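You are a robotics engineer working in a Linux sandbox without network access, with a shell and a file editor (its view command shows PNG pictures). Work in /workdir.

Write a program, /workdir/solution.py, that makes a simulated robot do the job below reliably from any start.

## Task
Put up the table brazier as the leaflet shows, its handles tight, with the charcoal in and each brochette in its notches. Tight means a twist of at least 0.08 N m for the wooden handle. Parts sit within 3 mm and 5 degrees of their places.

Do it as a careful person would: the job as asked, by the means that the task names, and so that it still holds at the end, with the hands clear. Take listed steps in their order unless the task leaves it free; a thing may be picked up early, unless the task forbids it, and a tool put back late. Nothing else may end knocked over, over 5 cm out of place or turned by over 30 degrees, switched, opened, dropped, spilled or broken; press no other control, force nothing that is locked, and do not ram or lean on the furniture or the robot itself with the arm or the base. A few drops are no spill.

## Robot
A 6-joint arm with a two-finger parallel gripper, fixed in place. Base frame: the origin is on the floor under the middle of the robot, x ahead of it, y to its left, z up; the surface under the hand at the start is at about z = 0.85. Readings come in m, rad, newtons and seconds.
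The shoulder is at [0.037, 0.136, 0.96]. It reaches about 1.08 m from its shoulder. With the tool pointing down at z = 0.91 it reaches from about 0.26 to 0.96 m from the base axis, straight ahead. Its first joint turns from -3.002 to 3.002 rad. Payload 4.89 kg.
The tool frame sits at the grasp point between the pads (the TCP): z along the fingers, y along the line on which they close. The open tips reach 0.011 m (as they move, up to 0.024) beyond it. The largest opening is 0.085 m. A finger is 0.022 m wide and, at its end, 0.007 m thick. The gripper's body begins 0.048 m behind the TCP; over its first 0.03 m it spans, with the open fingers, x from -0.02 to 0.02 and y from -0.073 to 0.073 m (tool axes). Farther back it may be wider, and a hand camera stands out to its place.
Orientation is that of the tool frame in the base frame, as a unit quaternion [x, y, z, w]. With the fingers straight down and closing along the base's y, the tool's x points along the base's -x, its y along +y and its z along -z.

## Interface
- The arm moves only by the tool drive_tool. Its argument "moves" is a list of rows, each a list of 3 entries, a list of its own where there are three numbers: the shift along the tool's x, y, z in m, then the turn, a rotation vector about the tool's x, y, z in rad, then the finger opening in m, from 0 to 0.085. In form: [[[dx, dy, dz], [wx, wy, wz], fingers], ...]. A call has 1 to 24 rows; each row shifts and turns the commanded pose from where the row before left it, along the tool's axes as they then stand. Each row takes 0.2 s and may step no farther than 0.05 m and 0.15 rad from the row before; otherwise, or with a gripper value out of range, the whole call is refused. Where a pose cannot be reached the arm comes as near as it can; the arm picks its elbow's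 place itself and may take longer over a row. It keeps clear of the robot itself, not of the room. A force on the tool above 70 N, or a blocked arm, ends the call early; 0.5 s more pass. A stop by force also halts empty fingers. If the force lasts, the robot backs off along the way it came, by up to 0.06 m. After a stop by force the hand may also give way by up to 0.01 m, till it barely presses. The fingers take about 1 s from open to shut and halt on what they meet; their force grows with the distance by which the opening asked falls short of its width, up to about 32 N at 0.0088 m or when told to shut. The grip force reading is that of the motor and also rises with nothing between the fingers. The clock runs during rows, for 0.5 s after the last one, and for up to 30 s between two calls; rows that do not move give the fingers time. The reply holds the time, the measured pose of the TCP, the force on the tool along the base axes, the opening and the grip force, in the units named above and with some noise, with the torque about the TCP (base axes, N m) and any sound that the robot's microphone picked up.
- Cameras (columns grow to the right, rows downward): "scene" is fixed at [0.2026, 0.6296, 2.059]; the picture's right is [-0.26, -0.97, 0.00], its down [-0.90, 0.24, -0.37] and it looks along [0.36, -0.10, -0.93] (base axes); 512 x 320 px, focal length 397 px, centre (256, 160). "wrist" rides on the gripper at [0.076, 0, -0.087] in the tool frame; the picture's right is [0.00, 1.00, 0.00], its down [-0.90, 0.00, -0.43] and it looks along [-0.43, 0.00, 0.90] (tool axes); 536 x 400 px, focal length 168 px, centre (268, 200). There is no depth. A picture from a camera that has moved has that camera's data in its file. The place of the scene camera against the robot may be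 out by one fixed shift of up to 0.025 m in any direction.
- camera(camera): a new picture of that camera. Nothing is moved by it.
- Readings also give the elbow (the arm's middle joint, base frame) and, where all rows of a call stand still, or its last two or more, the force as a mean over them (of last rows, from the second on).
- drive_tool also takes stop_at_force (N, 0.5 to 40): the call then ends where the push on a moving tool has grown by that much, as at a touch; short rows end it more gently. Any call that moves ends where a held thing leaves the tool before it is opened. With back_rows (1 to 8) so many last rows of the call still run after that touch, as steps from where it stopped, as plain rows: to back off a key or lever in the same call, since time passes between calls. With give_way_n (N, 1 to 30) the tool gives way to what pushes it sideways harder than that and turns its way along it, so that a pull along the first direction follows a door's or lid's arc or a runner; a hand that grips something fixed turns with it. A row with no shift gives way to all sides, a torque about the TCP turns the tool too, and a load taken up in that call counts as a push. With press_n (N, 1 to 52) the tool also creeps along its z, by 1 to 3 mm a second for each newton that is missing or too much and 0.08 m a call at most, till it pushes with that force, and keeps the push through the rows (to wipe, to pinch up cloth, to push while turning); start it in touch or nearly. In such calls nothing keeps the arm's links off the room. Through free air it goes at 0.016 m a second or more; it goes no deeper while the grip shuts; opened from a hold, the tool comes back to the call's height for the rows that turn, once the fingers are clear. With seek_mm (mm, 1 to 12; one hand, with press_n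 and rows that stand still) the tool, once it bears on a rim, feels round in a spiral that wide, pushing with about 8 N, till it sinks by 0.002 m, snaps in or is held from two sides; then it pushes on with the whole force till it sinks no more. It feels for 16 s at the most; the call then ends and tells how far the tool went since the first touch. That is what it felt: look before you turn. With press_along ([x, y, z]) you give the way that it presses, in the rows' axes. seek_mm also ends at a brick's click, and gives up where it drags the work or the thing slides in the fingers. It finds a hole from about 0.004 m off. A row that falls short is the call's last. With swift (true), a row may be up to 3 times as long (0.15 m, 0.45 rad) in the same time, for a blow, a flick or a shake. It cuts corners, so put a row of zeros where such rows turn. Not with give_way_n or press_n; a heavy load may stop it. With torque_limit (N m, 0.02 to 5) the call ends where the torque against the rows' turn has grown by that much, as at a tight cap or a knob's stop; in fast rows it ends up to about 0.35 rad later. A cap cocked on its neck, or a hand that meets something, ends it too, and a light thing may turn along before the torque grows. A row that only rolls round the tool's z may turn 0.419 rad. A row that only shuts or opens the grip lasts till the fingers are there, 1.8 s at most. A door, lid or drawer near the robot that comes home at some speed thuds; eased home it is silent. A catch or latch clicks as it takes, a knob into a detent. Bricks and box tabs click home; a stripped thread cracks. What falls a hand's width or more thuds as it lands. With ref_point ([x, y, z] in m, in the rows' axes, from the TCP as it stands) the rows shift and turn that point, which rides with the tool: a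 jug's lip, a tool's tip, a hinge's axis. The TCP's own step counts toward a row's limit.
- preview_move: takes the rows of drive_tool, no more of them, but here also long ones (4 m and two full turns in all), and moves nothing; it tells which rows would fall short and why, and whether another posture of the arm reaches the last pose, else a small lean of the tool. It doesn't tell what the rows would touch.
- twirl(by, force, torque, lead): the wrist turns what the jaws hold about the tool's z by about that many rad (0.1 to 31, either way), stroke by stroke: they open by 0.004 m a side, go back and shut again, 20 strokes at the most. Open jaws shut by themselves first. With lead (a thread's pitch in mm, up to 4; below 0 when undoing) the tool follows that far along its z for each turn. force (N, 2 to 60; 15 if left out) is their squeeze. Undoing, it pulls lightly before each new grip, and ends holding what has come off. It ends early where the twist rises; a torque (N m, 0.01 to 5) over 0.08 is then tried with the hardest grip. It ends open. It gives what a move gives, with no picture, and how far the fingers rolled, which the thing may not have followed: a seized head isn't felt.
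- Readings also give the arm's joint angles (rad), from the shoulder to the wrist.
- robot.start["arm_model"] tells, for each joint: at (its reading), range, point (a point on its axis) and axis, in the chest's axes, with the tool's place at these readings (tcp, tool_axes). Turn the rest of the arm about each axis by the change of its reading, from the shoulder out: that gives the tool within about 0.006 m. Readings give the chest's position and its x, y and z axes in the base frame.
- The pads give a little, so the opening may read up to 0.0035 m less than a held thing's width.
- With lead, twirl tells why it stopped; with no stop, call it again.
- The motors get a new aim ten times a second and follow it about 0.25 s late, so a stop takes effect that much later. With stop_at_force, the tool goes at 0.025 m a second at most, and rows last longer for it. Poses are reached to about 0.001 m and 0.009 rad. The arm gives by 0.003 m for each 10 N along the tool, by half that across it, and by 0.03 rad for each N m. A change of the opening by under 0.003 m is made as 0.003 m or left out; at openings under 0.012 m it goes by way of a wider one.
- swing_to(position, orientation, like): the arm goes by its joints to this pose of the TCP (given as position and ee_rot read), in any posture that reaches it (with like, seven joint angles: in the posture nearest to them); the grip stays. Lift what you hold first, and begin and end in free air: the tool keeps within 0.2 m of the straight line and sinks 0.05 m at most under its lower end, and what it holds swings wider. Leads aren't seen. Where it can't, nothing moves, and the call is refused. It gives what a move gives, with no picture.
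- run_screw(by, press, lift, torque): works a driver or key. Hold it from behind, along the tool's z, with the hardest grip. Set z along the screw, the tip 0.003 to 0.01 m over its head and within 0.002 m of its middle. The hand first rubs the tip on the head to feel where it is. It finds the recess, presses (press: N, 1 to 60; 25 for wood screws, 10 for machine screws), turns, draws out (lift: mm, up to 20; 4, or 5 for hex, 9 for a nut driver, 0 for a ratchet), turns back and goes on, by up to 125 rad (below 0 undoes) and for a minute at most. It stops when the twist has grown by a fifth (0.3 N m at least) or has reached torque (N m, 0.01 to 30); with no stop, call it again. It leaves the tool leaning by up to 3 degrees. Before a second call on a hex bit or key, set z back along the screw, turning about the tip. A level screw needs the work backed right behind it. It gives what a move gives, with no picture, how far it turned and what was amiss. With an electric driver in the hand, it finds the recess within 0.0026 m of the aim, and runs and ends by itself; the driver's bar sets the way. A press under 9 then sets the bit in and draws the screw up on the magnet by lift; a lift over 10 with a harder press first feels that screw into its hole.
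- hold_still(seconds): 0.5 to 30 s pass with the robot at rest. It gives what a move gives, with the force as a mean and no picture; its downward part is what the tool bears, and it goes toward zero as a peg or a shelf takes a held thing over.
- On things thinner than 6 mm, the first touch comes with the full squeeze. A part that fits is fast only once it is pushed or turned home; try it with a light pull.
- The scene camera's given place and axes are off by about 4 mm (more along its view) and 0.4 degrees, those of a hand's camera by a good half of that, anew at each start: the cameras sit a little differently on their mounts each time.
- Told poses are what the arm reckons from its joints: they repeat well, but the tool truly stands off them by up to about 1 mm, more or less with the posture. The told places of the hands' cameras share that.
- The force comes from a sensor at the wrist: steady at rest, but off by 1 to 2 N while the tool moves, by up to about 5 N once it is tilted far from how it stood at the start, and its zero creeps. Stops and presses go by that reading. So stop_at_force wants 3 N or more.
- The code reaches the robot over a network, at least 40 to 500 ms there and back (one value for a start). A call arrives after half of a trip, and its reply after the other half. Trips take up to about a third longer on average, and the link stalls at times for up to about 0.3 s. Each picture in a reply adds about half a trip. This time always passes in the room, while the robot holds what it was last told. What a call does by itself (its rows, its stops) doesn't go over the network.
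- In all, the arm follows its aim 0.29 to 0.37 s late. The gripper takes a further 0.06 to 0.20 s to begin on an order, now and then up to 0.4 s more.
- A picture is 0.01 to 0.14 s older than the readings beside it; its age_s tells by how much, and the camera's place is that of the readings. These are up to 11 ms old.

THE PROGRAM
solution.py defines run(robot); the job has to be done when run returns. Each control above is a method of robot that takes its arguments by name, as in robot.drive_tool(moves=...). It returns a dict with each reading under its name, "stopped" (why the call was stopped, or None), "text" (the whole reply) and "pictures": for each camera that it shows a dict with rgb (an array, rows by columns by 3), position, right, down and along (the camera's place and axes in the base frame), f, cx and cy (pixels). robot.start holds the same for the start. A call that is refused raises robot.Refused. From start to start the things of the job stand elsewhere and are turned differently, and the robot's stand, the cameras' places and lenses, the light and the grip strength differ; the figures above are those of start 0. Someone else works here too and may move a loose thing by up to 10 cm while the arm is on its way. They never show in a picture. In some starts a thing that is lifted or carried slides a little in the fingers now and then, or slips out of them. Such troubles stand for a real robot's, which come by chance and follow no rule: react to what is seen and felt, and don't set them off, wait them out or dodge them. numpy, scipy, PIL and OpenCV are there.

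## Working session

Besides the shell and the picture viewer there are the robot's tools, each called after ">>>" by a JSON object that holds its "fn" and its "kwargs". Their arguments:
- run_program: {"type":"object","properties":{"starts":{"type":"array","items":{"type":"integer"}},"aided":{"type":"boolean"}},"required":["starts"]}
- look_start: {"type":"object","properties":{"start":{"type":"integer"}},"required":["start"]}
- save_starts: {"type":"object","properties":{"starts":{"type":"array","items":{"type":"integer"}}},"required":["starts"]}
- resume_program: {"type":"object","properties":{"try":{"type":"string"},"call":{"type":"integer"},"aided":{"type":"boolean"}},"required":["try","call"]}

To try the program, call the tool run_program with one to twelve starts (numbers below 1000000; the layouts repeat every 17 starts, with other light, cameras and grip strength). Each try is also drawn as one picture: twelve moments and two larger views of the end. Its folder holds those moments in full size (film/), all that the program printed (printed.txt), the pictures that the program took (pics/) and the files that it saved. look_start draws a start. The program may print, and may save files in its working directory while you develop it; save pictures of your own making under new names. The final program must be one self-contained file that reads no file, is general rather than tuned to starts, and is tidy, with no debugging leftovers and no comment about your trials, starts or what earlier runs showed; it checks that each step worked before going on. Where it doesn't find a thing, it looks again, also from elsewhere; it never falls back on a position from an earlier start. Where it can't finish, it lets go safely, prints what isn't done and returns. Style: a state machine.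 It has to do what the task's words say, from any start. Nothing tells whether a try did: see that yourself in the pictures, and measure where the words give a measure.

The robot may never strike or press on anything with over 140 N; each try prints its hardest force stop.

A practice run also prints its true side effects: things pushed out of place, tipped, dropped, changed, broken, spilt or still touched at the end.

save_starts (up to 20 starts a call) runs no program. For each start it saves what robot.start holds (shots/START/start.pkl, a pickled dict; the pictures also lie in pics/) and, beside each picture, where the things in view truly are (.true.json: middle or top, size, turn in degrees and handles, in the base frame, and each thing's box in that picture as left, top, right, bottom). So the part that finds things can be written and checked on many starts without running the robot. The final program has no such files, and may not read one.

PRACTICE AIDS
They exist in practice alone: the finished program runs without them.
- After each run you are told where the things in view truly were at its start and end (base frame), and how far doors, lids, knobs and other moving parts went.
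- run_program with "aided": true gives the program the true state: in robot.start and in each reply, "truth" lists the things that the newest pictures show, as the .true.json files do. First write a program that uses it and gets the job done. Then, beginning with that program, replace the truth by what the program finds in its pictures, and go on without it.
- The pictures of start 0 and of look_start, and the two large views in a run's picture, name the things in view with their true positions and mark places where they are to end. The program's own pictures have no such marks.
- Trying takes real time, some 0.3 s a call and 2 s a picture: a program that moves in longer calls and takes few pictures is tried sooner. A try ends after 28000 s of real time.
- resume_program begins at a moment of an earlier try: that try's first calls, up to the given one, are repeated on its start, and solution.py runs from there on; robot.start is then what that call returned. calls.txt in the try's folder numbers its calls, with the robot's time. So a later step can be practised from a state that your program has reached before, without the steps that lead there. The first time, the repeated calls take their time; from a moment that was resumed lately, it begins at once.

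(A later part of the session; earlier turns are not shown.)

View /workdir/v/o.png

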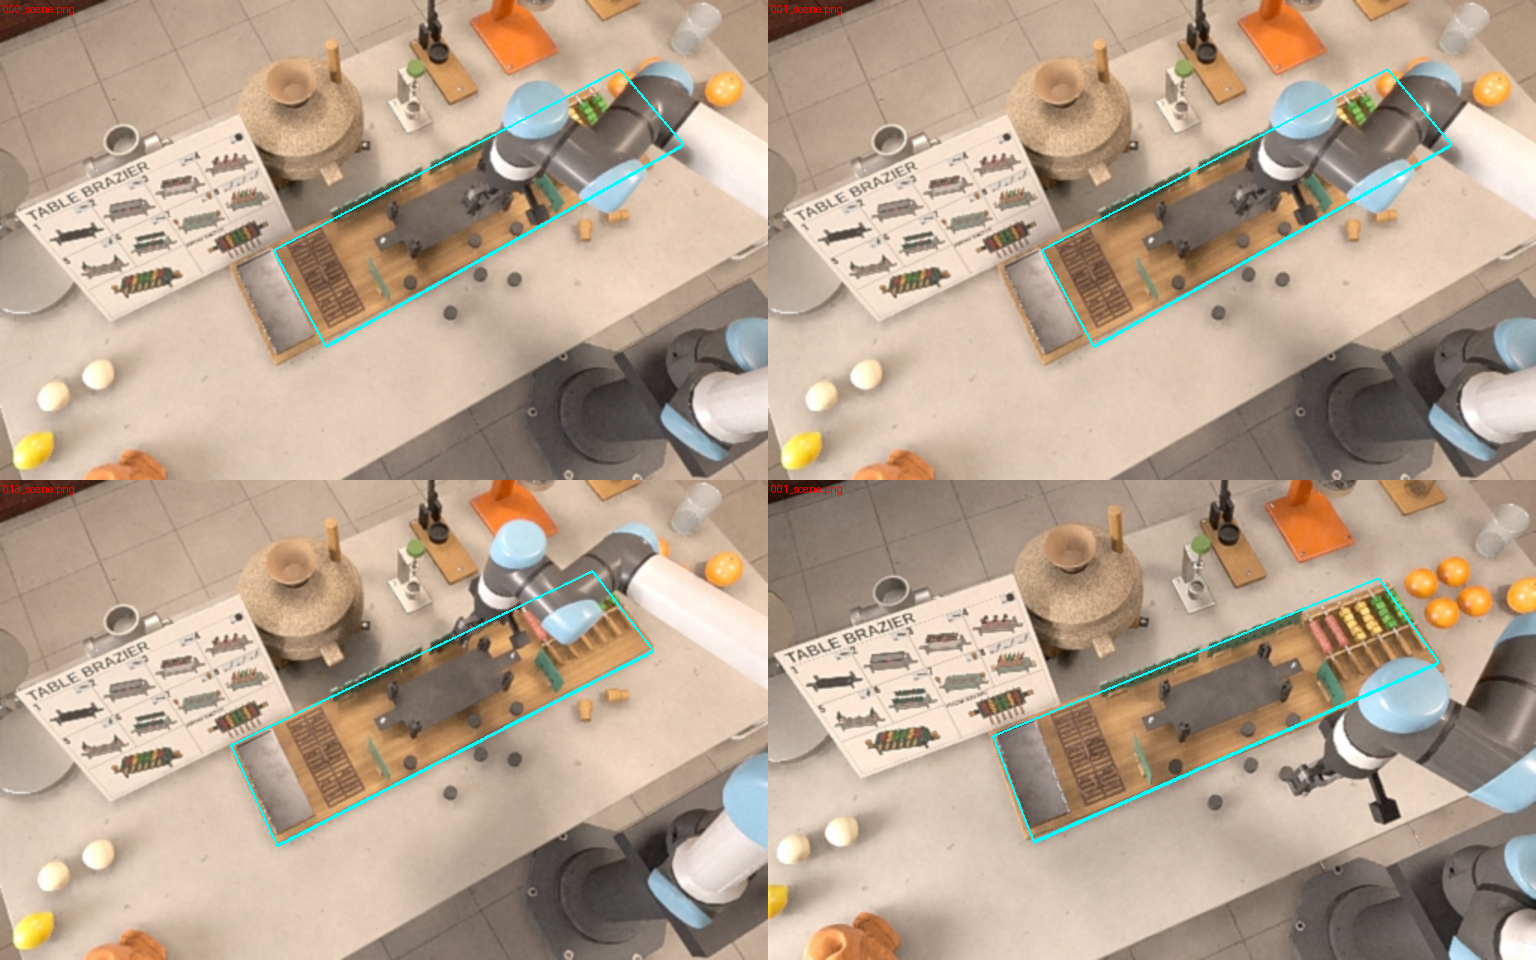

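```bash
cd /workdir && cat src/55_search.py && cat src/50_room.py && cat dev/t76.py
```

```text
# ---------------------------------------------------------------- finding things

def board_guesses(view):
    """Rough poses of the board in the scene picture, best first: a long plank of wood,
    the dark frame on its middle, the green sides along its far edge."""
    cell, height = 6 * MM, 25 * MM
    x, y = np.meshgrid(np.arange(-0.17, 0.18, cell), np.arange(-0.5, 0.5, cell), indexing="ij")
    plank = (np.abs(x + 5 * MM) < 0.115) & (np.abs(y) < 0.469)
    frame = (np.abs(x) < 0.056) & (np.abs(y) < 0.12)
    sides = (np.abs(x - 0.112) < 0.022) & (np.abs(y) < 0.23)
    patterns = np.float32([plank & ~frame & ~sides, 1 - 0.4 * plank - 1.2 * frame - 0.8 * sides, sides])
    red, green, blue = np.moveaxis(np.log(view.image + 10), -1, 0)
    features = [red - blue, green, np.maximum(green - red, -0.1)]
    floor = np.stack(np.meshgrid(np.arange(-0.1, 1.4, cell), np.arange(-1.4, 1.4, cell), [0], indexing="ij"), -1)[:, :, 0]
    faint = np.float32(0.03 * (np.indices(floor.shape[:2]).sum(0) % 2))
    found = []
    for yaw in np.arange(-60, 61, 2) * DEG:
        plane = shift(z=TABLE_HEIGHT + height) @ turn(EZ, yaw)
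        spots, inside = view.pixels(carry(plane, floor))
        match = sum(cv2.matchTemplate(np.where(inside, view.sample(feature, spots), np.median(feature)) + faint,
                                      pattern, cv2.TM_CCOEFF_NORMED) for feature, pattern in zip(features, patterns))
        corner = np.unravel_index(match.argmax(), match.shape)
        found.append((match.max(), plane @ pose(floor[corner] - (x[0, 0], y[0, 0], height - BOARD_THICKNESS))))
    return apart(found, 0.08)


def apart(scored, distance, centre=(0, 0, 0)):
    """The best of the scored poses, each with its centre at least the distance from all better ones."""
    kept, places = [], np.zeros((0, 3))
    for score, at in sorted(scored, key=lambda item: -item[0]):
        if (norm(places - carry(at, centre)) > distance).all():
            kept.append((score, at))
            places = np.vstack([places, carry(at, centre)])
    return kept


def tints(rgb):
    red, green, blue = np.moveaxis(np.log(rgb + 8), -1, 0)
    return np.stack([red - green, blue - green, green], -1)


def likeness(tint, colour):
    """How well tints, less that of the table, go with a colour: 1 within its ranges, 0 well outside."""
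    low, high = np.array(colour, np.float32).T
    outside = np.maximum(np.maximum(low - tint, tint - high), 0) / np.float32((0.07, 0.07, 0.2))
    return np.clip(1 - outside.sum(-1), 0, 1)


class Sweep:
    """A view made ready for trying many poses at once: edges by direction, colours, and what is covered."""

    BINS = 8

    def __init__(self, view, white):
        self.view = view
        self.tint = tints(view.image) - np.float32(white)
        self.colours = {}
        dx, dy = (cv2.Sobel(view.image, -1, *order) / 8 for order in ((1, 0), (0, 1)))
        even, odd = (dx * dx - dy * dy).sum(2), 2 * (dx * dy).sum(2)
        size = np.hypot(even, odd) + 1e-6
        strength = view.strength(np.sqrt(size))
        leeway = np.ones((3, 3) if view.eye[2] > TABLE_HEIGHT + 0.2 else (5, 5))
        layers = []
        for angle in np.arange(self.BINS) * 2 * math.pi / self.BINS:
            layer = strength * np.maximum((even * math.cos(angle) + odd * math.sin(angle)) / size, 0) ** 2
            layer = cv2.dilate(layer.astype(np.float32), leeway)
            layers.append(layer - 0.6 * cv2.blur(layer, (17, 17)))
        self.edges = np.stack(layers)
        self.free = np.pad(np.ones(np.subtract(size.shape, 4), np.float32), 2)
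        self.cover(view.gripper)

    def cover(self, thing):
        for solid in thing.shape.solids:
            points = carry(thing.pose, solid)
            spots, inside = self.view.pixels(points[(points - self.view.eye) @ self.view.camera[:3, 2] > 0.005])
            if inside.any():
                outline = cv2.convexHull(spots.round().astype(np.int32))
                cv2.fillConvexPoly(self.free, outline, 0)
                cv2.polylines(self.free, [outline], True, 0, 2)

    def locate(self, points, places):
        """Pixels of the points, shifted to each of the places."""
        view = self.view
        shifts, local = np.float32(places @ view.camera[:3, :3]).T, np.float32(carry(inverse(view.camera), points)).T
        x, y, z = shifts[:, :, None] + local[:, None]
        scale = np.float32(view.focal) / np.maximum(z, 1e-3)
        return tuple(np.clip(side * scale + np.float32(view.centre[k] + 0.5), 0, view.size[k] - 1).astype(np.int32)
                     for side, k in ((y, 1), (x, 0)))

    def painted(self, points, colour, places):
        """For each place, how many of the points show the colour and how many show at all, as shares."""
        if colour not in self.colours:
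            self.colours[colour] = likeness(self.tint, colour)
        pixels = self.locate(points, places)
        free = self.free[pixels]
        return np.array([(self.colours[colour][pixels] * free).mean(1), free.mean(1)])

    def outlined(self, shape, axes, places):
        """For each place, how much of the shape's outline lies on edges and how much shows, as shares."""
        middle = pose(places.mean(0), axes)
        points, ways, one, two, _ = shape.edges
        to_eye = carry(inverse(middle), self.view.eye) - points
        pick = np.flatnonzero((one * to_eye).sum(1) * (two * to_eye).sum(1) < 0)
        pick = pick[::max(1, len(pick) // 50)]
        points, ways = points[pick] @ axes.T, ways[pick] @ axes.T
        along = np.subtract(*(self.view.pixels(points + middle[:3, 3] + k * MM * ways)[0] for k in (1, 0)))
        bins = np.rint(np.arctan2(along[:, 0], -along[:, 1]) / math.pi * self.BINS).astype(int) % self.BINS
        pixels = self.locate(points, places)
        free = self.free[pixels]
        return np.array([(self.edges[(bins, *pixels)] * free).mean(1), free.mean(1)])


def pooled(shares, unseen=0.0):
    hits, shown = sum(shares)
    return (hits + 0.1 * unseen) / (shown + 0.1)


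def colouring(paint, axes, places, sweeps):
    """For each place, the least share of any lot of paint that shows right; all but the first may be hidden."""
    shares = [pooled((sweep.painted(points @ axes.T, colour, places) for sweep in sweeps), 0.7 * bool(k))
              for k, (points, colour) in enumerate(paint)]
    return np.min([np.ones(len(places))] + shares, axis=0)


def scan(shape, paint, rests, sweeps, ground, heap=None):
    """Poses, best first, at which the shape's outline and colours show if it rests on the ground points,
    or, with a room for a heap, on whatever stands at them."""
    found = []
    tiles = np.unique(np.floor(ground[:, :2] / 0.08), axis=0, return_inverse=True)[1]
    for tile in range(tiles.max(initial=-1) + 1):
        points = ground[tiles == tile]
        shown = [sweep.free[sweep.locate(np.zeros((1, 3)), points)].mean() for sweep in sweeps]
        order = np.argsort([(share + 0.01) ** -1 * norm(sweep.view.eye - points[0]) for share, sweep in zip(shown, sweeps)])
        near = [sweeps[k] for k in order[:3]]
        glimpses = ([(box((0,), (0,), (z,)), paint[0][1])] for z in ((8, 30, 55, 80, 105) if heap else (8, 40)))
        if paint and max(colouring(glimpse, np.eye(3), points, near).max() for glimpse in glimpses) < 0.4:
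            continue
        for rest in rests:
            axes = rest[:3, :3]
            lowest = shape.corners[(shape.corners @ axes[2]).argmin()]
            places = points - (*(axes @ shape.middle)[:2], lowest @ axes[2] - rest[2, 3])
            if heap:
                feelers = np.vstack([lowest, shape.skin[::len(shape.skin) // 28]])
                places[:, 2] -= heap.above(places[:, None] + feelers @ axes.T).min(1)
            coloured = colouring(paint, axes, places, near)
            places, coloured = places[coloured > 0.45], coloured[coloured > 0.45]
            if len(places):
                scores = coloured * pooled(sweep.outlined(shape, axes, places) for sweep in near)
                best = np.argsort(-scores)[:40]
                far = best[norm(places[best] - places[best[0]]) > 0.02]
                found += [(scores[k], pose(places[k], axes)) for k in (best[0], *far[:1])]
    return apart([item for item in found if item[0] > 0.08], 0.014, shape.middle)


# ---------------------------------------------------------------- free space

class Room:
    """A height map of the table and the things on it, in the board's axes."""

    CELL = 1.5 * MM
    CORNER = np.array([-0.55, -0.9])
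    CELLS = (667, 1200)
    GROWTH = (1, 1, 2, 4, 6)
    WIDEST = sum(GROWTH) * CELL

    def __init__(self, board, things):
        self.origin = board.pose
        self.back = inverse(board.pose)
        self.heights = np.full(self.CELLS, -BOARD_THICKNESS, np.float32)
        for thing in (board, *things):
            for solid in thing.shape.solids:
                self.add(carry(self.back @ thing.pose, solid))

    def add(self, solid):
        low, high = self.cell(solid.min(0)), self.cell(solid.max(0)) + 1
        xs, ys = (self.CORNER[k] + np.arange(low[k], high[k], dtype=np.float32) * self.CELL for k in (0, 1))
        top, bottom = np.full((len(xs), len(ys)), solid[:, 2].max()), solid[:, 2].min()
        for a, b, c, d in np.unique(ConvexHull(solid).equations.round(6), axis=0):
            level = (0.4 * self.CELL * math.hypot(a, b) - a * xs[:, None] - b * ys - d) / math.copysign(max(abs(c), 1e-6), c)
            top, bottom = (np.minimum(top, level), bottom) if math.copysign(1, c) > 0 else (top, np.maximum(bottom, level))
        patch = self.heights[low[0]:high[0], low[1]:high[1]]
        patch[:] = np.where(top >= bottom - 1e-5, np.maximum(patch, top), patch)

    def cell(self, local):
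        return np.clip(np.rint((local[..., :2] - self.CORNER) / self.CELL), 0, np.subtract(self.CELLS, 1)).astype(int)

    def grown(self):
        maps = [self.heights]
        for cells in self.GROWTH:
            maps.append(cv2.dilate(maps[-1], cv2.getStructuringElement(cv2.MORPH_ELLIPSE, (2 * cells + 1,) * 2)))
        return np.stack(maps, -1)

    def above(self, points):
        """How high each point stands over what lies under it."""
        local = carry(self.back, points)
        cell = self.cell(local)
        return local[..., 2] - self.heights[cell[..., 0], cell[..., 1]]

    def cover(self, points):
        """The share of the points that lie low down and well under something broad."""
        low = carry(self.back, points)[:, 2] < FRAME_HEIGHT - 6 * MM
        return (low & (self.above(points + 4 * MM * AROUND).max(0) < -14 * MM)).mean()

    def ground(self, points):
        """The points dropped onto what is broad enough to bear a part; none on tall things."""
        local = carry(self.back, points)
        heights = cv2.morphologyEx(self.heights, cv2.MORPH_OPEN, np.ones((23, 23)))[tuple(self.cell(local).T)]
        return carry(self.origin, np.c_[local[:, :2], heights][heights < 0.06])

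    def clearance(self, points):
        """The least distance of the points from anything in the map, up to WIDEST; below zero, inside."""
        local = carry(self.back, points)
        cell = self.cell(local)
        gaps = local[..., 2:] - self.grown[cell[..., 0], cell[..., 1]]
        return np.minimum(gaps, np.cumsum((0,) + self.GROWTH) * self.CELL).max(-1).min(-1)

    def in_sight(self, eye, points):
        shares = np.geomspace(0.03, 1, 40)[:, None, None]
        return (self.above(points + shares * (eye - points)) > -1 * MM).all(0)

    def settle(self, shape, at):
        """The pose in which the shape comes to rest here, tipping over an edge if it must."""
        middle = carry(at, shape.middle)
        points = carry(at, shape.skin) - middle
        tilt = np.eye(3)
        for step in (12, 6, 3, 1.5):
            tilts = np.array(leans((step, 2 * step), 8))[:, :3, :3] @ tilt
            needs = -self.above(points @ tilts.transpose(0, 2, 1) + middle).min(1)
            best = np.argmin(needs + 0.2 * MM * (np.arange(len(tilts)) > 0))
            tilt = tilts[best]
        return pose(middle + needs[best] * EZ, tilt) @ pose(-middle) @ at
exec(open('/workdir/dev/lib.py').read())
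np.set_printoptions(precision=1)
import os
def sview(f):
    j=json.load(open(f.replace('.png','.json'))); j['rgb']=np.array(Image.open(f).convert('RGB')); return View(j)
if __name__=='__main__':
  ims=[]
  for f in sys.argv[1:]:
    v=sview(f); G=board_guesses(v)[:3]
    print(f,[('%.2f'%s,(at[:2,3]*1e3).astype(int).tolist(),round(math.atan2(at[1,0],at[0,0])/DEG)) for s,at in G])
    ims.append(overlay(v,[Thing(BOARD,G[0][1])],s=1.5,label=f[-13:]))
  cat(ims,2)
```

```bash
cd /workdir && cat src/90_job.py
```

```text
# ---------------------------------------------------------------- the job

FREE_STRIDE, LADEN_STRIDE, NEAR_STRIDE = 0.045, 0.028, 0.008
TOUCH = 4  # newtons
TWIST = 0.2  # newton metres
PITCH = 1.25  # millimetres
MOST_OFFSET, MOST_TILT = 2.6 * MM, 4.3 * DEG  # of a part in its place
MOST_SETBACKS, MOST_PLANS, MOST_DRAGS = 14, 28, 6  # for any one step
SURVEYS = (((-0.13, 0.04), (-0.42, -0.21, 0, 0.22, 0.46), 0.26, 0),
           ((-0.25, -0.08, 0.1), (-0.5, -0.3, -0.1, 0.1, 0.3, 0.52), 0.22, 2.6),
           ((-0.22, -0.04, 0.13), (-0.45, -0.27, -0.09, 0.09, 0.27, 0.45), 0.2, -1.5))


class Setback(Exception):
    """Something did not go as planned."""


class Lost(Setback):
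    """A part is not where it should be."""


State = enum.Enum("State", "LOCATE CALIBRATE SURVEY CHOOSE SEARCH EXAMINE DRAG PICK CARRY SET TIGHTEN RELEASE "
                           "CHECK RECOVER REVIEW FINISH DONE")


class Job:
    """The state machine; each state has a method of its name that returns the next state."""

    def __init__(self, robot):
        self.robot = robot
        self.arm = Arm(robot)
        self.home = self.arm.tool
        self.site = None
        self.step = None
        self.part = None
        self.plan = None
        self.taken = None
        self.hold = None
        self.views = []
        self.failed = []
        self.doubted = []
        self.reviews = {FIRST_BROCHETTE: (CHARCOAL, END, NOTCHED_SIDE), None: BROCHETTES}
        self.setbacks = collections.Counter()
        self.plans = collections.Counter()
        self.drags = collections.Counter()

    # ------------------------------------------------------------ moving and looking

    def route(self):
        if self.hold is None:
            return Route(self.arm.chain, self.site.room(), self.arm.opening)
        return Route(self.arm.chain, self.site.room(self.part), self.arm.width, Thing(self.part.shape, self.hold))

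    def planner(self):
        return Planner(self.arm.chain, self.site.room(self.part), self.part.kind, self.failed)

    def move(self, path, stride, **options):
        if not self.arm.follow(path, stride, **options):
            raise Setback(f"the arm did not get through ({self.arm.reply['stopped'] or 'out of reach'})")

    def travel(self, tools):
        """Goes round everything to the first of the tool poses that can be reached; tells if there was one."""
        route = self.route()
        legs = next(filter(None, (route.plan(self.arm.aim, tool) for tool in tools)), [])
        for leg in legs:
            self.move(leg, FREE_STRIDE if self.hold is None else LADEN_STRIDE)
        return bool(legs)

    def look_at(self, points, distance, earlier=(), yaw=None):
        """A list with a view of the points from a new side, or an empty one if there is no way to get it."""
        eyes = [view.eye for view in earlier]
        tools = viewpoints(self.route(), self.arm.opening, self.arm.aim, points, distance, eyes, yaw)
        return [self.arm.look()] if self.travel(itertools.islice(tools, 8)) else []

    def look_over(self, at, xs, ys, distance=0.26, yaw=0):
        """Views from above of patches of the table, along the axes of a pose on the board."""
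        patches = [grid(at @ shift(x, y, 0.01), (-0.08, 0.08), (-0.12, 0.12), 0.04)
                   for k, x in enumerate(xs) for y in ys[::(-1) ** k]]
        views = [view for patch in patches for view in self.look_at(patch, distance, yaw=yaw)]
        if not views:
            raise Setback("there is no view of that part of the table")
        return views

    def study(self, part, earlier=()):
        """Two close views of a part, each from a new side."""
        points = part.points
        views = []
        for _ in range(2):
            views += self.look_at(points[::max(1, len(points) // 60)], 0.135 + 0.35 * part.shape.radius, [*earlier, *views])
        if not views:
            raise Setback(f"there is no view of the {part.kind.name}")
        return views

    # ------------------------------------------------------------ getting to know the work place

    def locate(self):
        """Finds the board in the scene picture, then the frame with the hand camera."""
        self.arm.grip(WIDE_OPEN)
        scene = View(self.robot.camera(camera="scene")["pictures"]["scene"])
        guesses = board_guesses(scene)[:3]
        self.site = Site(guesses[self.setbacks[None] % len(guesses)][1])
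        self.views = self.look_over(self.site.board.pose, (-0.03,), (-0.08, 0.08))
        if not self.site.find_frame(self.views, 0.06):
            raise Setback("the frame is not to be seen")
        return State.CALIBRATE

    def calibrate(self):
        """Fits the frame and the camera's mount together; a touch on the frame's floor gives the height."""
        arm, frame, views = self.arm, self.site.frame, self.views
        for y, yaw in ((-0.07, 0), (-0.07, 2.2), (0.07, 0.4), (0.07, -1.8)):
            views += self.look_at(grid(frame.pose @ shift(0, y, 0.002), (-0.05, 0.05), (-0.08, 0.08), 0.02), 0.17, yaw=yaw)
        self.site.lay(fit(FRAME, frame.pose, views, (), belief(10, (0.02, 0.02, 3)), recalibrate=True))
        arm.grip(0.03)
        touch = frame.pose @ shift(-0.02, -0.02, fingertip(arm.opening)) @ DOWNWARD
        if not self.travel([raised(touch, 0.015)]) or arm.feel(raised(touch, -0.015), TOUCH, 1 * MM):
            raise Setback("the frame's floor was not felt")
        rise = arm.tool[2, 3] - fingertip(arm.width) - frame.pose[2, 3]
        self.move([raised(touch, 0.05)], LADEN_STRIDE)
        for view in views:
            view.camera = view.camera @ inverse(CAMERA_MOUNT) @ shift(z=-rise) @ CAMERA_MOUNT
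        firmness = belief((10, 10, 0.05), (0.02, 0.02, 3))
        self.site.lay(fit(FRAME, raised(frame.pose, rise), views, (), firmness, recalibrate=True))
        arm.correction = inverse(views[0].told) @ views[0].camera
        return State.SURVEY

    def survey(self):
        """Looks over the whole board and the table round it for the loose parts, each time from elsewhere."""
        site = self.site
        self.arm.grip(WIDE_OPEN)
        xs, ys, distance, yaw = SURVEYS[site.surveys % len(SURVEYS)]
        views = self.look_over(site.board.pose, xs, ys, distance, yaw)
        site.surveys += 1
        site.take_white(views)
        site.track(views)
        site.audit(views)
        for kind in KINDS:
            site.find(kind, views, grid(site.board.pose, (-0.36, 0.24), (-0.62, 0.68), 4 * MM))
        return State.CHOOSE

    def search(self):
        """Looks for a part round where it was last, and else all over the table."""
        site, lost = self.site, self.part
        if lost is None:
            return State.SURVEY
        site.parts.remove(lost)
        self.part = None
        self.arm.grip(WIDE_OPEN)
        around = pose((*lost.middle[:2], site.board.pose[2, 3]), site.board.pose[:3, :3])
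        views = self.look_over(around, (-0.07, 0.07), (-0.08, 0.08), 0.22)
        site.track(views)
        site.find(lost.kind, views, grid(around, (-0.17, 0.17), (-0.17, 0.17), 4 * MM))
        return State.SURVEY if site.missing(lost.kind) else State.CHOOSE

    # ------------------------------------------------------------ one part after the other

    def choose(self):
        """Takes the first step that is not done, and the handiest part for it."""
        self.step = next(iter(self.site.undone()), None)
        if self.step in self.reviews:
            return State.REVIEW
        if self.step is None:
            return State.FINISH
        seat, kind = self.site.seat(self.step), STEPS[self.step].kind

        def effort(part):
            distance, (x, y, z) = part.misfit(seat)[0], carry(inverse(self.site.frame.pose), part.points).T
            in_the_way = ((abs(x) < 0.065) & (abs(y) < 0.18) & (z > -5 * MM)).any()
            return distance > 0.025, not in_the_way, part.setbacks, part.tilt(seat) > 0.3, distance

        loose = [part for part in self.site.parts if part.kind is kind and part.step is None]
        self.part = min(loose, key=effort, default=None)
        if self.part is None:
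            self.site.phantoms.clear()
            raise Lost(f"one {kind.name} is missing")
        return State.EXAMINE

    def examine(self):
        """Measures how the part lies and plans what to do with it."""
        site, part, seat = self.site, self.part, self.site.seat(self.step)
        self.plans[self.step] += 1
        if self.plans[self.step] > MOST_PLANS:
            return State.FINISH
        self.views = []
        for _ in range(2):
            self.views = self.study(part, self.views)
            site.track(self.views)
            if site.measure(part, self.views, seat if part.misfit(seat)[0] < 6 * MM else None) > LEAST_MERIT:
                break
        else:
            site.phantoms.append(part.middle)
            raise Lost(f"the {part.kind.name} is not where it was")
        planner = self.planner()
        self.plan = planner.plan(part.pose, site.seat(self.step), () if self.on_stud() else part.kind.rests)
        if self.plan.pick.cost > DOUBTFUL:
            self.plan = min(self.plan, planner.spill(part.pose), key=lambda plan: plan.pick.cost)
        misses = sum(norm((plan.pick.at - part.pose)[:3, 3]) < 5 * MM for plan in self.failed)
        awkward = self.plan.pick.cost + 6 * misses > DOUBTFUL or planner.room.cover(part.points)
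        return State.DRAG if awkward else State.PICK

    def drag(self):
        """Presses lightly on a part that is hard to take, with the shut fingers, and slides it to where
        there is more room. If that promises nothing, the part is taken as it lies."""
        arm, site, part, planner = self.arm, self.site, self.part, self.planner()
        self.drags[self.step] += 1
        limit = np.inf if self.plan.cost == np.inf or planner.room.cover(part.points) else DOUBTFUL
        choices = (1 + 2 * (self.drags[self.step] // 3)) * (self.drags[self.step] <= MOST_DRAGS)
        drags = list(itertools.islice(planner.drags(part.pose, functools.partial(site.slides, part), limit), choices))
        if self.plan.cost < np.inf and (self.on_stud() or not drags):
            return State.PICK
        if not drags:
            raise Setback(f"there is no way to take the {part.kind.name}")
        tool, way = drags[-1]
        arm.grip(0)
        if not self.travel([raised(tool, APPROACH)]) or arm.feel(raised(tool, -10 * MM), TOUCH):
            raise Setback(f"the fingers do not get onto the {part.kind.name}")
        start = arm.tool[:3, 3]
        arm.follow([pose(way) @ arm.aim], 3 * MM, press_n=5)
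        way, room = (arm.tool[:3, 3] - start) * (1, 1, 0), site.room(part)
        starts = [room.settle(part.shape, pose(share * way) @ part.pose) for share in (0.93, 0.7, 0.45, 0.2)] + [part.pose]
        part.pose = starts[0]
        self.move([raised(arm.tool, APPROACH)], NEAR_STRIDE)
        arm.grip(0.04)
        part.pose = site.refine(part.kind, starts, self.study(part), site.things(part), room)[1]
        return State.EXAMINE

    def pick(self):
        """Comes up to the part, makes sure that it is still there, grips it and lifts it."""
        arm, part, grasp, stand = self.arm, self.part, self.plan.grasp, self.plan.pick
        part.pose = stand.at
        arm.grip(stand.opening)
        if not self.travel([backed_off(stand.tool)]):
            raise Setback(f"there is no way to the {part.kind.name}")
        if not self.site.confirm(part, arm.look(), self.views):
            raise Setback(f"the {part.kind.name} has been moved")
        tool = part.pose @ grasp.reach
        self.move([backed_off(tool, 0.8 * APPROACH), tool], 3 * MM, stop_at_force=7)
        arm.trim(tool)
        self.hold = self.taken = nudge(between(arm.tool, tool) * (1, 0, 1, 0, 1, 0)) @ inverse(grasp.tool)
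        arm.grip(max(grasp.width - part.kind.squeeze, 0))
        if grasp.tip is not None:
            self.move([part.pose @ grasp.tip @ grasp.tool], 3 * MM)
        self.check_grip()
        if self.on_stud():
            return State.TIGHTEN
        self.move([raised(arm.aim, stand.lift + 6 * MM)], NEAR_STRIDE)
        return State.CARRY

    def on_stud(self):
        """Whether the part is a handle that sits on its stud already; lifting it might lift the frame."""
        return self.part.kind is KNOB and self.part.misfit(self.site.seat(self.step))[0] < 0.01

    def holding(self):
        width = self.plan.grasp.width
        return max(width - 4.5 * MM, self.arm.opening + 1.2 * MM) < self.arm.width < width + 2.5 * MM

    def check_grip(self):
        if not self.holding():
            raise Setback(f"the {self.part.kind.name} is not in the fingers")

    def sight(self):
        """Looks at the part in the fingers and corrects the hold; returns the view."""
        self.check_grip()
        view = self.arm.look()
        self.hold = self.site.held(self.part, self.taken, self.arm.width, view)
        self.part.pose = self.arm.tool @ self.hold
        return view

    def carry(self):
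        """Brings the part over its place."""
        self.sight()
        place = self.plan.place
        if not self.travel([raised(place.at, place.lift + 10 * MM) @ inverse(self.hold)]):
            raise Setback(f"there is no way to carry the {self.part.kind.name}")
        return State.SET

    def lower(self, target):
        """Lines the held part up over the target and lowers it till it rests; returns how high it stays.
        A handle that lands on its stud feels round for it."""
        arm, seated = self.arm, target @ inverse(self.hold)
        self.move([raised(seated, self.plan.place.lift)], NEAR_STRIDE)
        arm.trim(raised(seated, self.plan.place.lift))
        if arm.feel(raised(arm.aim, seated[2, 3] + 10 * MM - arm.tool[2, 3]), TOUCH, 3 * MM):
            arm.trim(raised(seated, 10 * MM))
        beyond = 1.5 * MM if self.part.kind.round else 8 * MM
        arm.feel(raised(arm.aim, seated[2, 3] - beyond - arm.tool[2, 3]), TOUCH, 1 * MM)
        if self.part.kind is KNOB and arm.tool[2, 3] - seated[2, 3] > KNOB.snag:
            arm.drive([arm.aim] * 2, press_n=8, seek_mm=4)
        self.check_grip()
        return arm.tool[2, 3] - seated[2, 3]

    def back_out(self, target, height):
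        """Lifts a part that has caught. A plate is first pushed a little, and the torque tells which of
        its ends is caught; returns a shift along its length, away from that end."""
        arm, plate = self.arm, self.part.kind in (END, NOTCHED_SIDE)
        if plate:
            arm.drive([arm.aim] * 4, press_n=3, press_along=(-arm.tool[2, :3]).tolist())
        pressed = arm.torque
        self.move([raised(arm.aim, self.plan.place.lift + 10 * MM - height)], NEAR_STRIDE)
        return plate * math.copysign(2.2 * MM, (pressed - arm.torque) @ target[:3, 1])

    def set(self):
        """Sets the part down. If it catches on the way, lifts it and looks again, and goes
        more or less by where that look shows the thing that is to bear it."""
        site, part, place, aside = self.site, self.part, self.plan.place.at, 0
        for trust in (0.4, 0.7, 0, 1):
            view = self.sight()
            target = blend(place, site.drift(site.bearer(self.step)[0], view) @ place, trust) if self.plan.final else place
            height = self.lower(target @ shift(aside))
            if height < part.kind.snag or not self.plan.final:
                part.pose = target if self.plan.final else site.room(part).settle(part.shape, target)
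                return State.TIGHTEN if part.kind is KNOB and self.plan.final else State.RELEASE
            aside += self.back_out(target, height)
        raise Setback(f"the {part.kind.name} does not go into its place")

    def tighten(self):
        """Screws the handle down until its twist holds."""
        arm, self.hold = self.arm, None
        for _ in range(3):
            arm.twirl(by=25, torque=TWIST, lead=PITCH)
            if "torque asked" in (arm.reply["stopped"] or ""):
                return State.RELEASE
        raise Setback("the handle does not get tight")

    def release(self):
        """Opens the fingers and draws them back."""
        arm = self.arm
        arm.grip(max(self.plan.place.opening, arm.opening))
        self.hold = None
        self.move([backed_off(arm.aim)], NEAR_STRIDE)
        return State.CHECK if self.plan.final else State.EXAMINE

    def check(self):
        """Looks whether the part has stayed in its place; a doubt is settled by more views."""
        site, part, views = self.site, self.part, []
        bearer = site.bearer(self.step)[0]
        for least in (SURE_MERIT, LEAST_MERIT):
            views += site.register(self.study(part, views))
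            if bearer is not site.frame:
                site.follow(bearer, views)
            merit = site.measure(part, views, site.seat(self.step))
            distance, angle = part.misfit(site.seat(self.step))
            leeway = MOST_OFFSET if part in self.doubted else min(part.kind.leeway + 0.3 * MM * part.setbacks, MOST_OFFSET)
            if merit > least and distance < leeway and angle < MOST_TILT:
                part.step, self.failed, site.phantoms = self.step, [], []
                return State.CHOOSE
        if merit < LEAST_MERIT:
            raise Lost(f"the {part.kind.name} is gone from its place")
        raise Setback(f"the {part.kind.name} is off its place by {distance / MM:.1f} mm and {angle / DEG:.1f} degrees")

    # ------------------------------------------------------------ trouble, and the end

    def setback(self, state, trouble):
        """Counts a setback and picks the state that deals with it."""
        if state is State.FINISH:
            return State.DONE
        self.setbacks[self.step] += 1
        if self.part:
            self.part.setbacks += 1
        if state in (State.PICK, State.CARRY, State.SET):
            self.failed.append(self.plan)
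        if self.setbacks[self.step] > MOST_SETBACKS:
            return State.FINISH
        if self.step is None:
            return State.LOCATE if state is State.CALIBRATE else state
        return State.SEARCH if isinstance(trouble, Lost) else State.RECOVER

    def recover(self):
        """Parks what the hand still holds on the table, or else gets the hand clear."""
        arm, part = self.arm, self.part
        if self.hold is not None and self.holding():
            parking = self.planner().parking(self.plan)
            if parking.cost < np.inf:
                self.plan = parking
                arm.follow([raised(arm.aim, 0.02)], NEAR_STRIDE)
                return State.CARRY
            self.put_down()
        dropped = self.hold is not None
        if dropped:
            part.pose = arm.tool @ self.hold
            arm.grip(self.plan.pick.opening)
            self.hold = None
        self.withdraw()
        if dropped:
            return State.SEARCH
        return State.CHOOSE if self.setbacks[self.step] % 3 else State.SURVEY

    def put_down(self):
        """Lowers what is held where it is, until it rests."""
        points = carry(self.arm.tool @ self.hold, self.part.shape.skin)
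        self.arm.feel(raised(self.arm.aim, -self.site.room(self.part).above(points).min() - 1 * MM), TOUCH, 3 * MM)

    def withdraw(self):
        """Draws the hand back if it is close to anything."""
        if self.site.room().clearance(carry(self.arm.tool, hand(self.arm.width).skin)) < 12 * MM:
            self.arm.follow([backed_off(self.arm.aim)], NEAR_STRIDE)

    def review(self):
        """Looks over the brazier before the brochettes cover it, and at the end; what seems to have
        moved is checked anew."""
        site = self.site
        self.arm.grip(WIDE_OPEN)
        views = site.register(self.look_over(site.frame.pose, (-0.06, 0.03), (-0.07, 0.07), 0.2))
        for part in site.parts:
            if part.kind in self.reviews[self.step] and part.step is not None and part not in self.doubted:
                seat = site.seat(part.step)
                merit = site.measure(part, views, seat)
                distance, angle = part.misfit(seat)
                if merit < LEAST_MERIT or distance > MOST_OFFSET or angle > MOST_TILT:
                    self.doubted.append(part)
                    self.part, self.step, part.step = part, part.step, None
                    return State.CHECK
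        del self.reviews[self.step]
        return State.CHOOSE

    def finish(self):
        """Lets go, takes the hand away and tells what is not done."""
        if self.hold is not None:
            self.put_down()
            self.arm.grip(self.plan.place.opening)
            self.hold = None
        undone = self.site.undone() if self.site else range(len(STEPS))
        print("not done: " + ", ".join(STEPS[step].kind.name for step in undone) if undone else "the brazier is put up")
        if self.site:
            self.withdraw()
            self.travel([raised(self.arm.aim, 0.08), self.home])
        return State.DONE


def run(robot):
    job = Job(robot)
    state = State.LOCATE
    while state is not State.DONE:
        try:
            state = getattr(job, state.name.lower())()
        except (Setback, robot.Refused, ValueError, IndexError) as trouble:
            print(f"{state.name.lower()}: {trouble}")
            state = job.setback(state, trouble)
```

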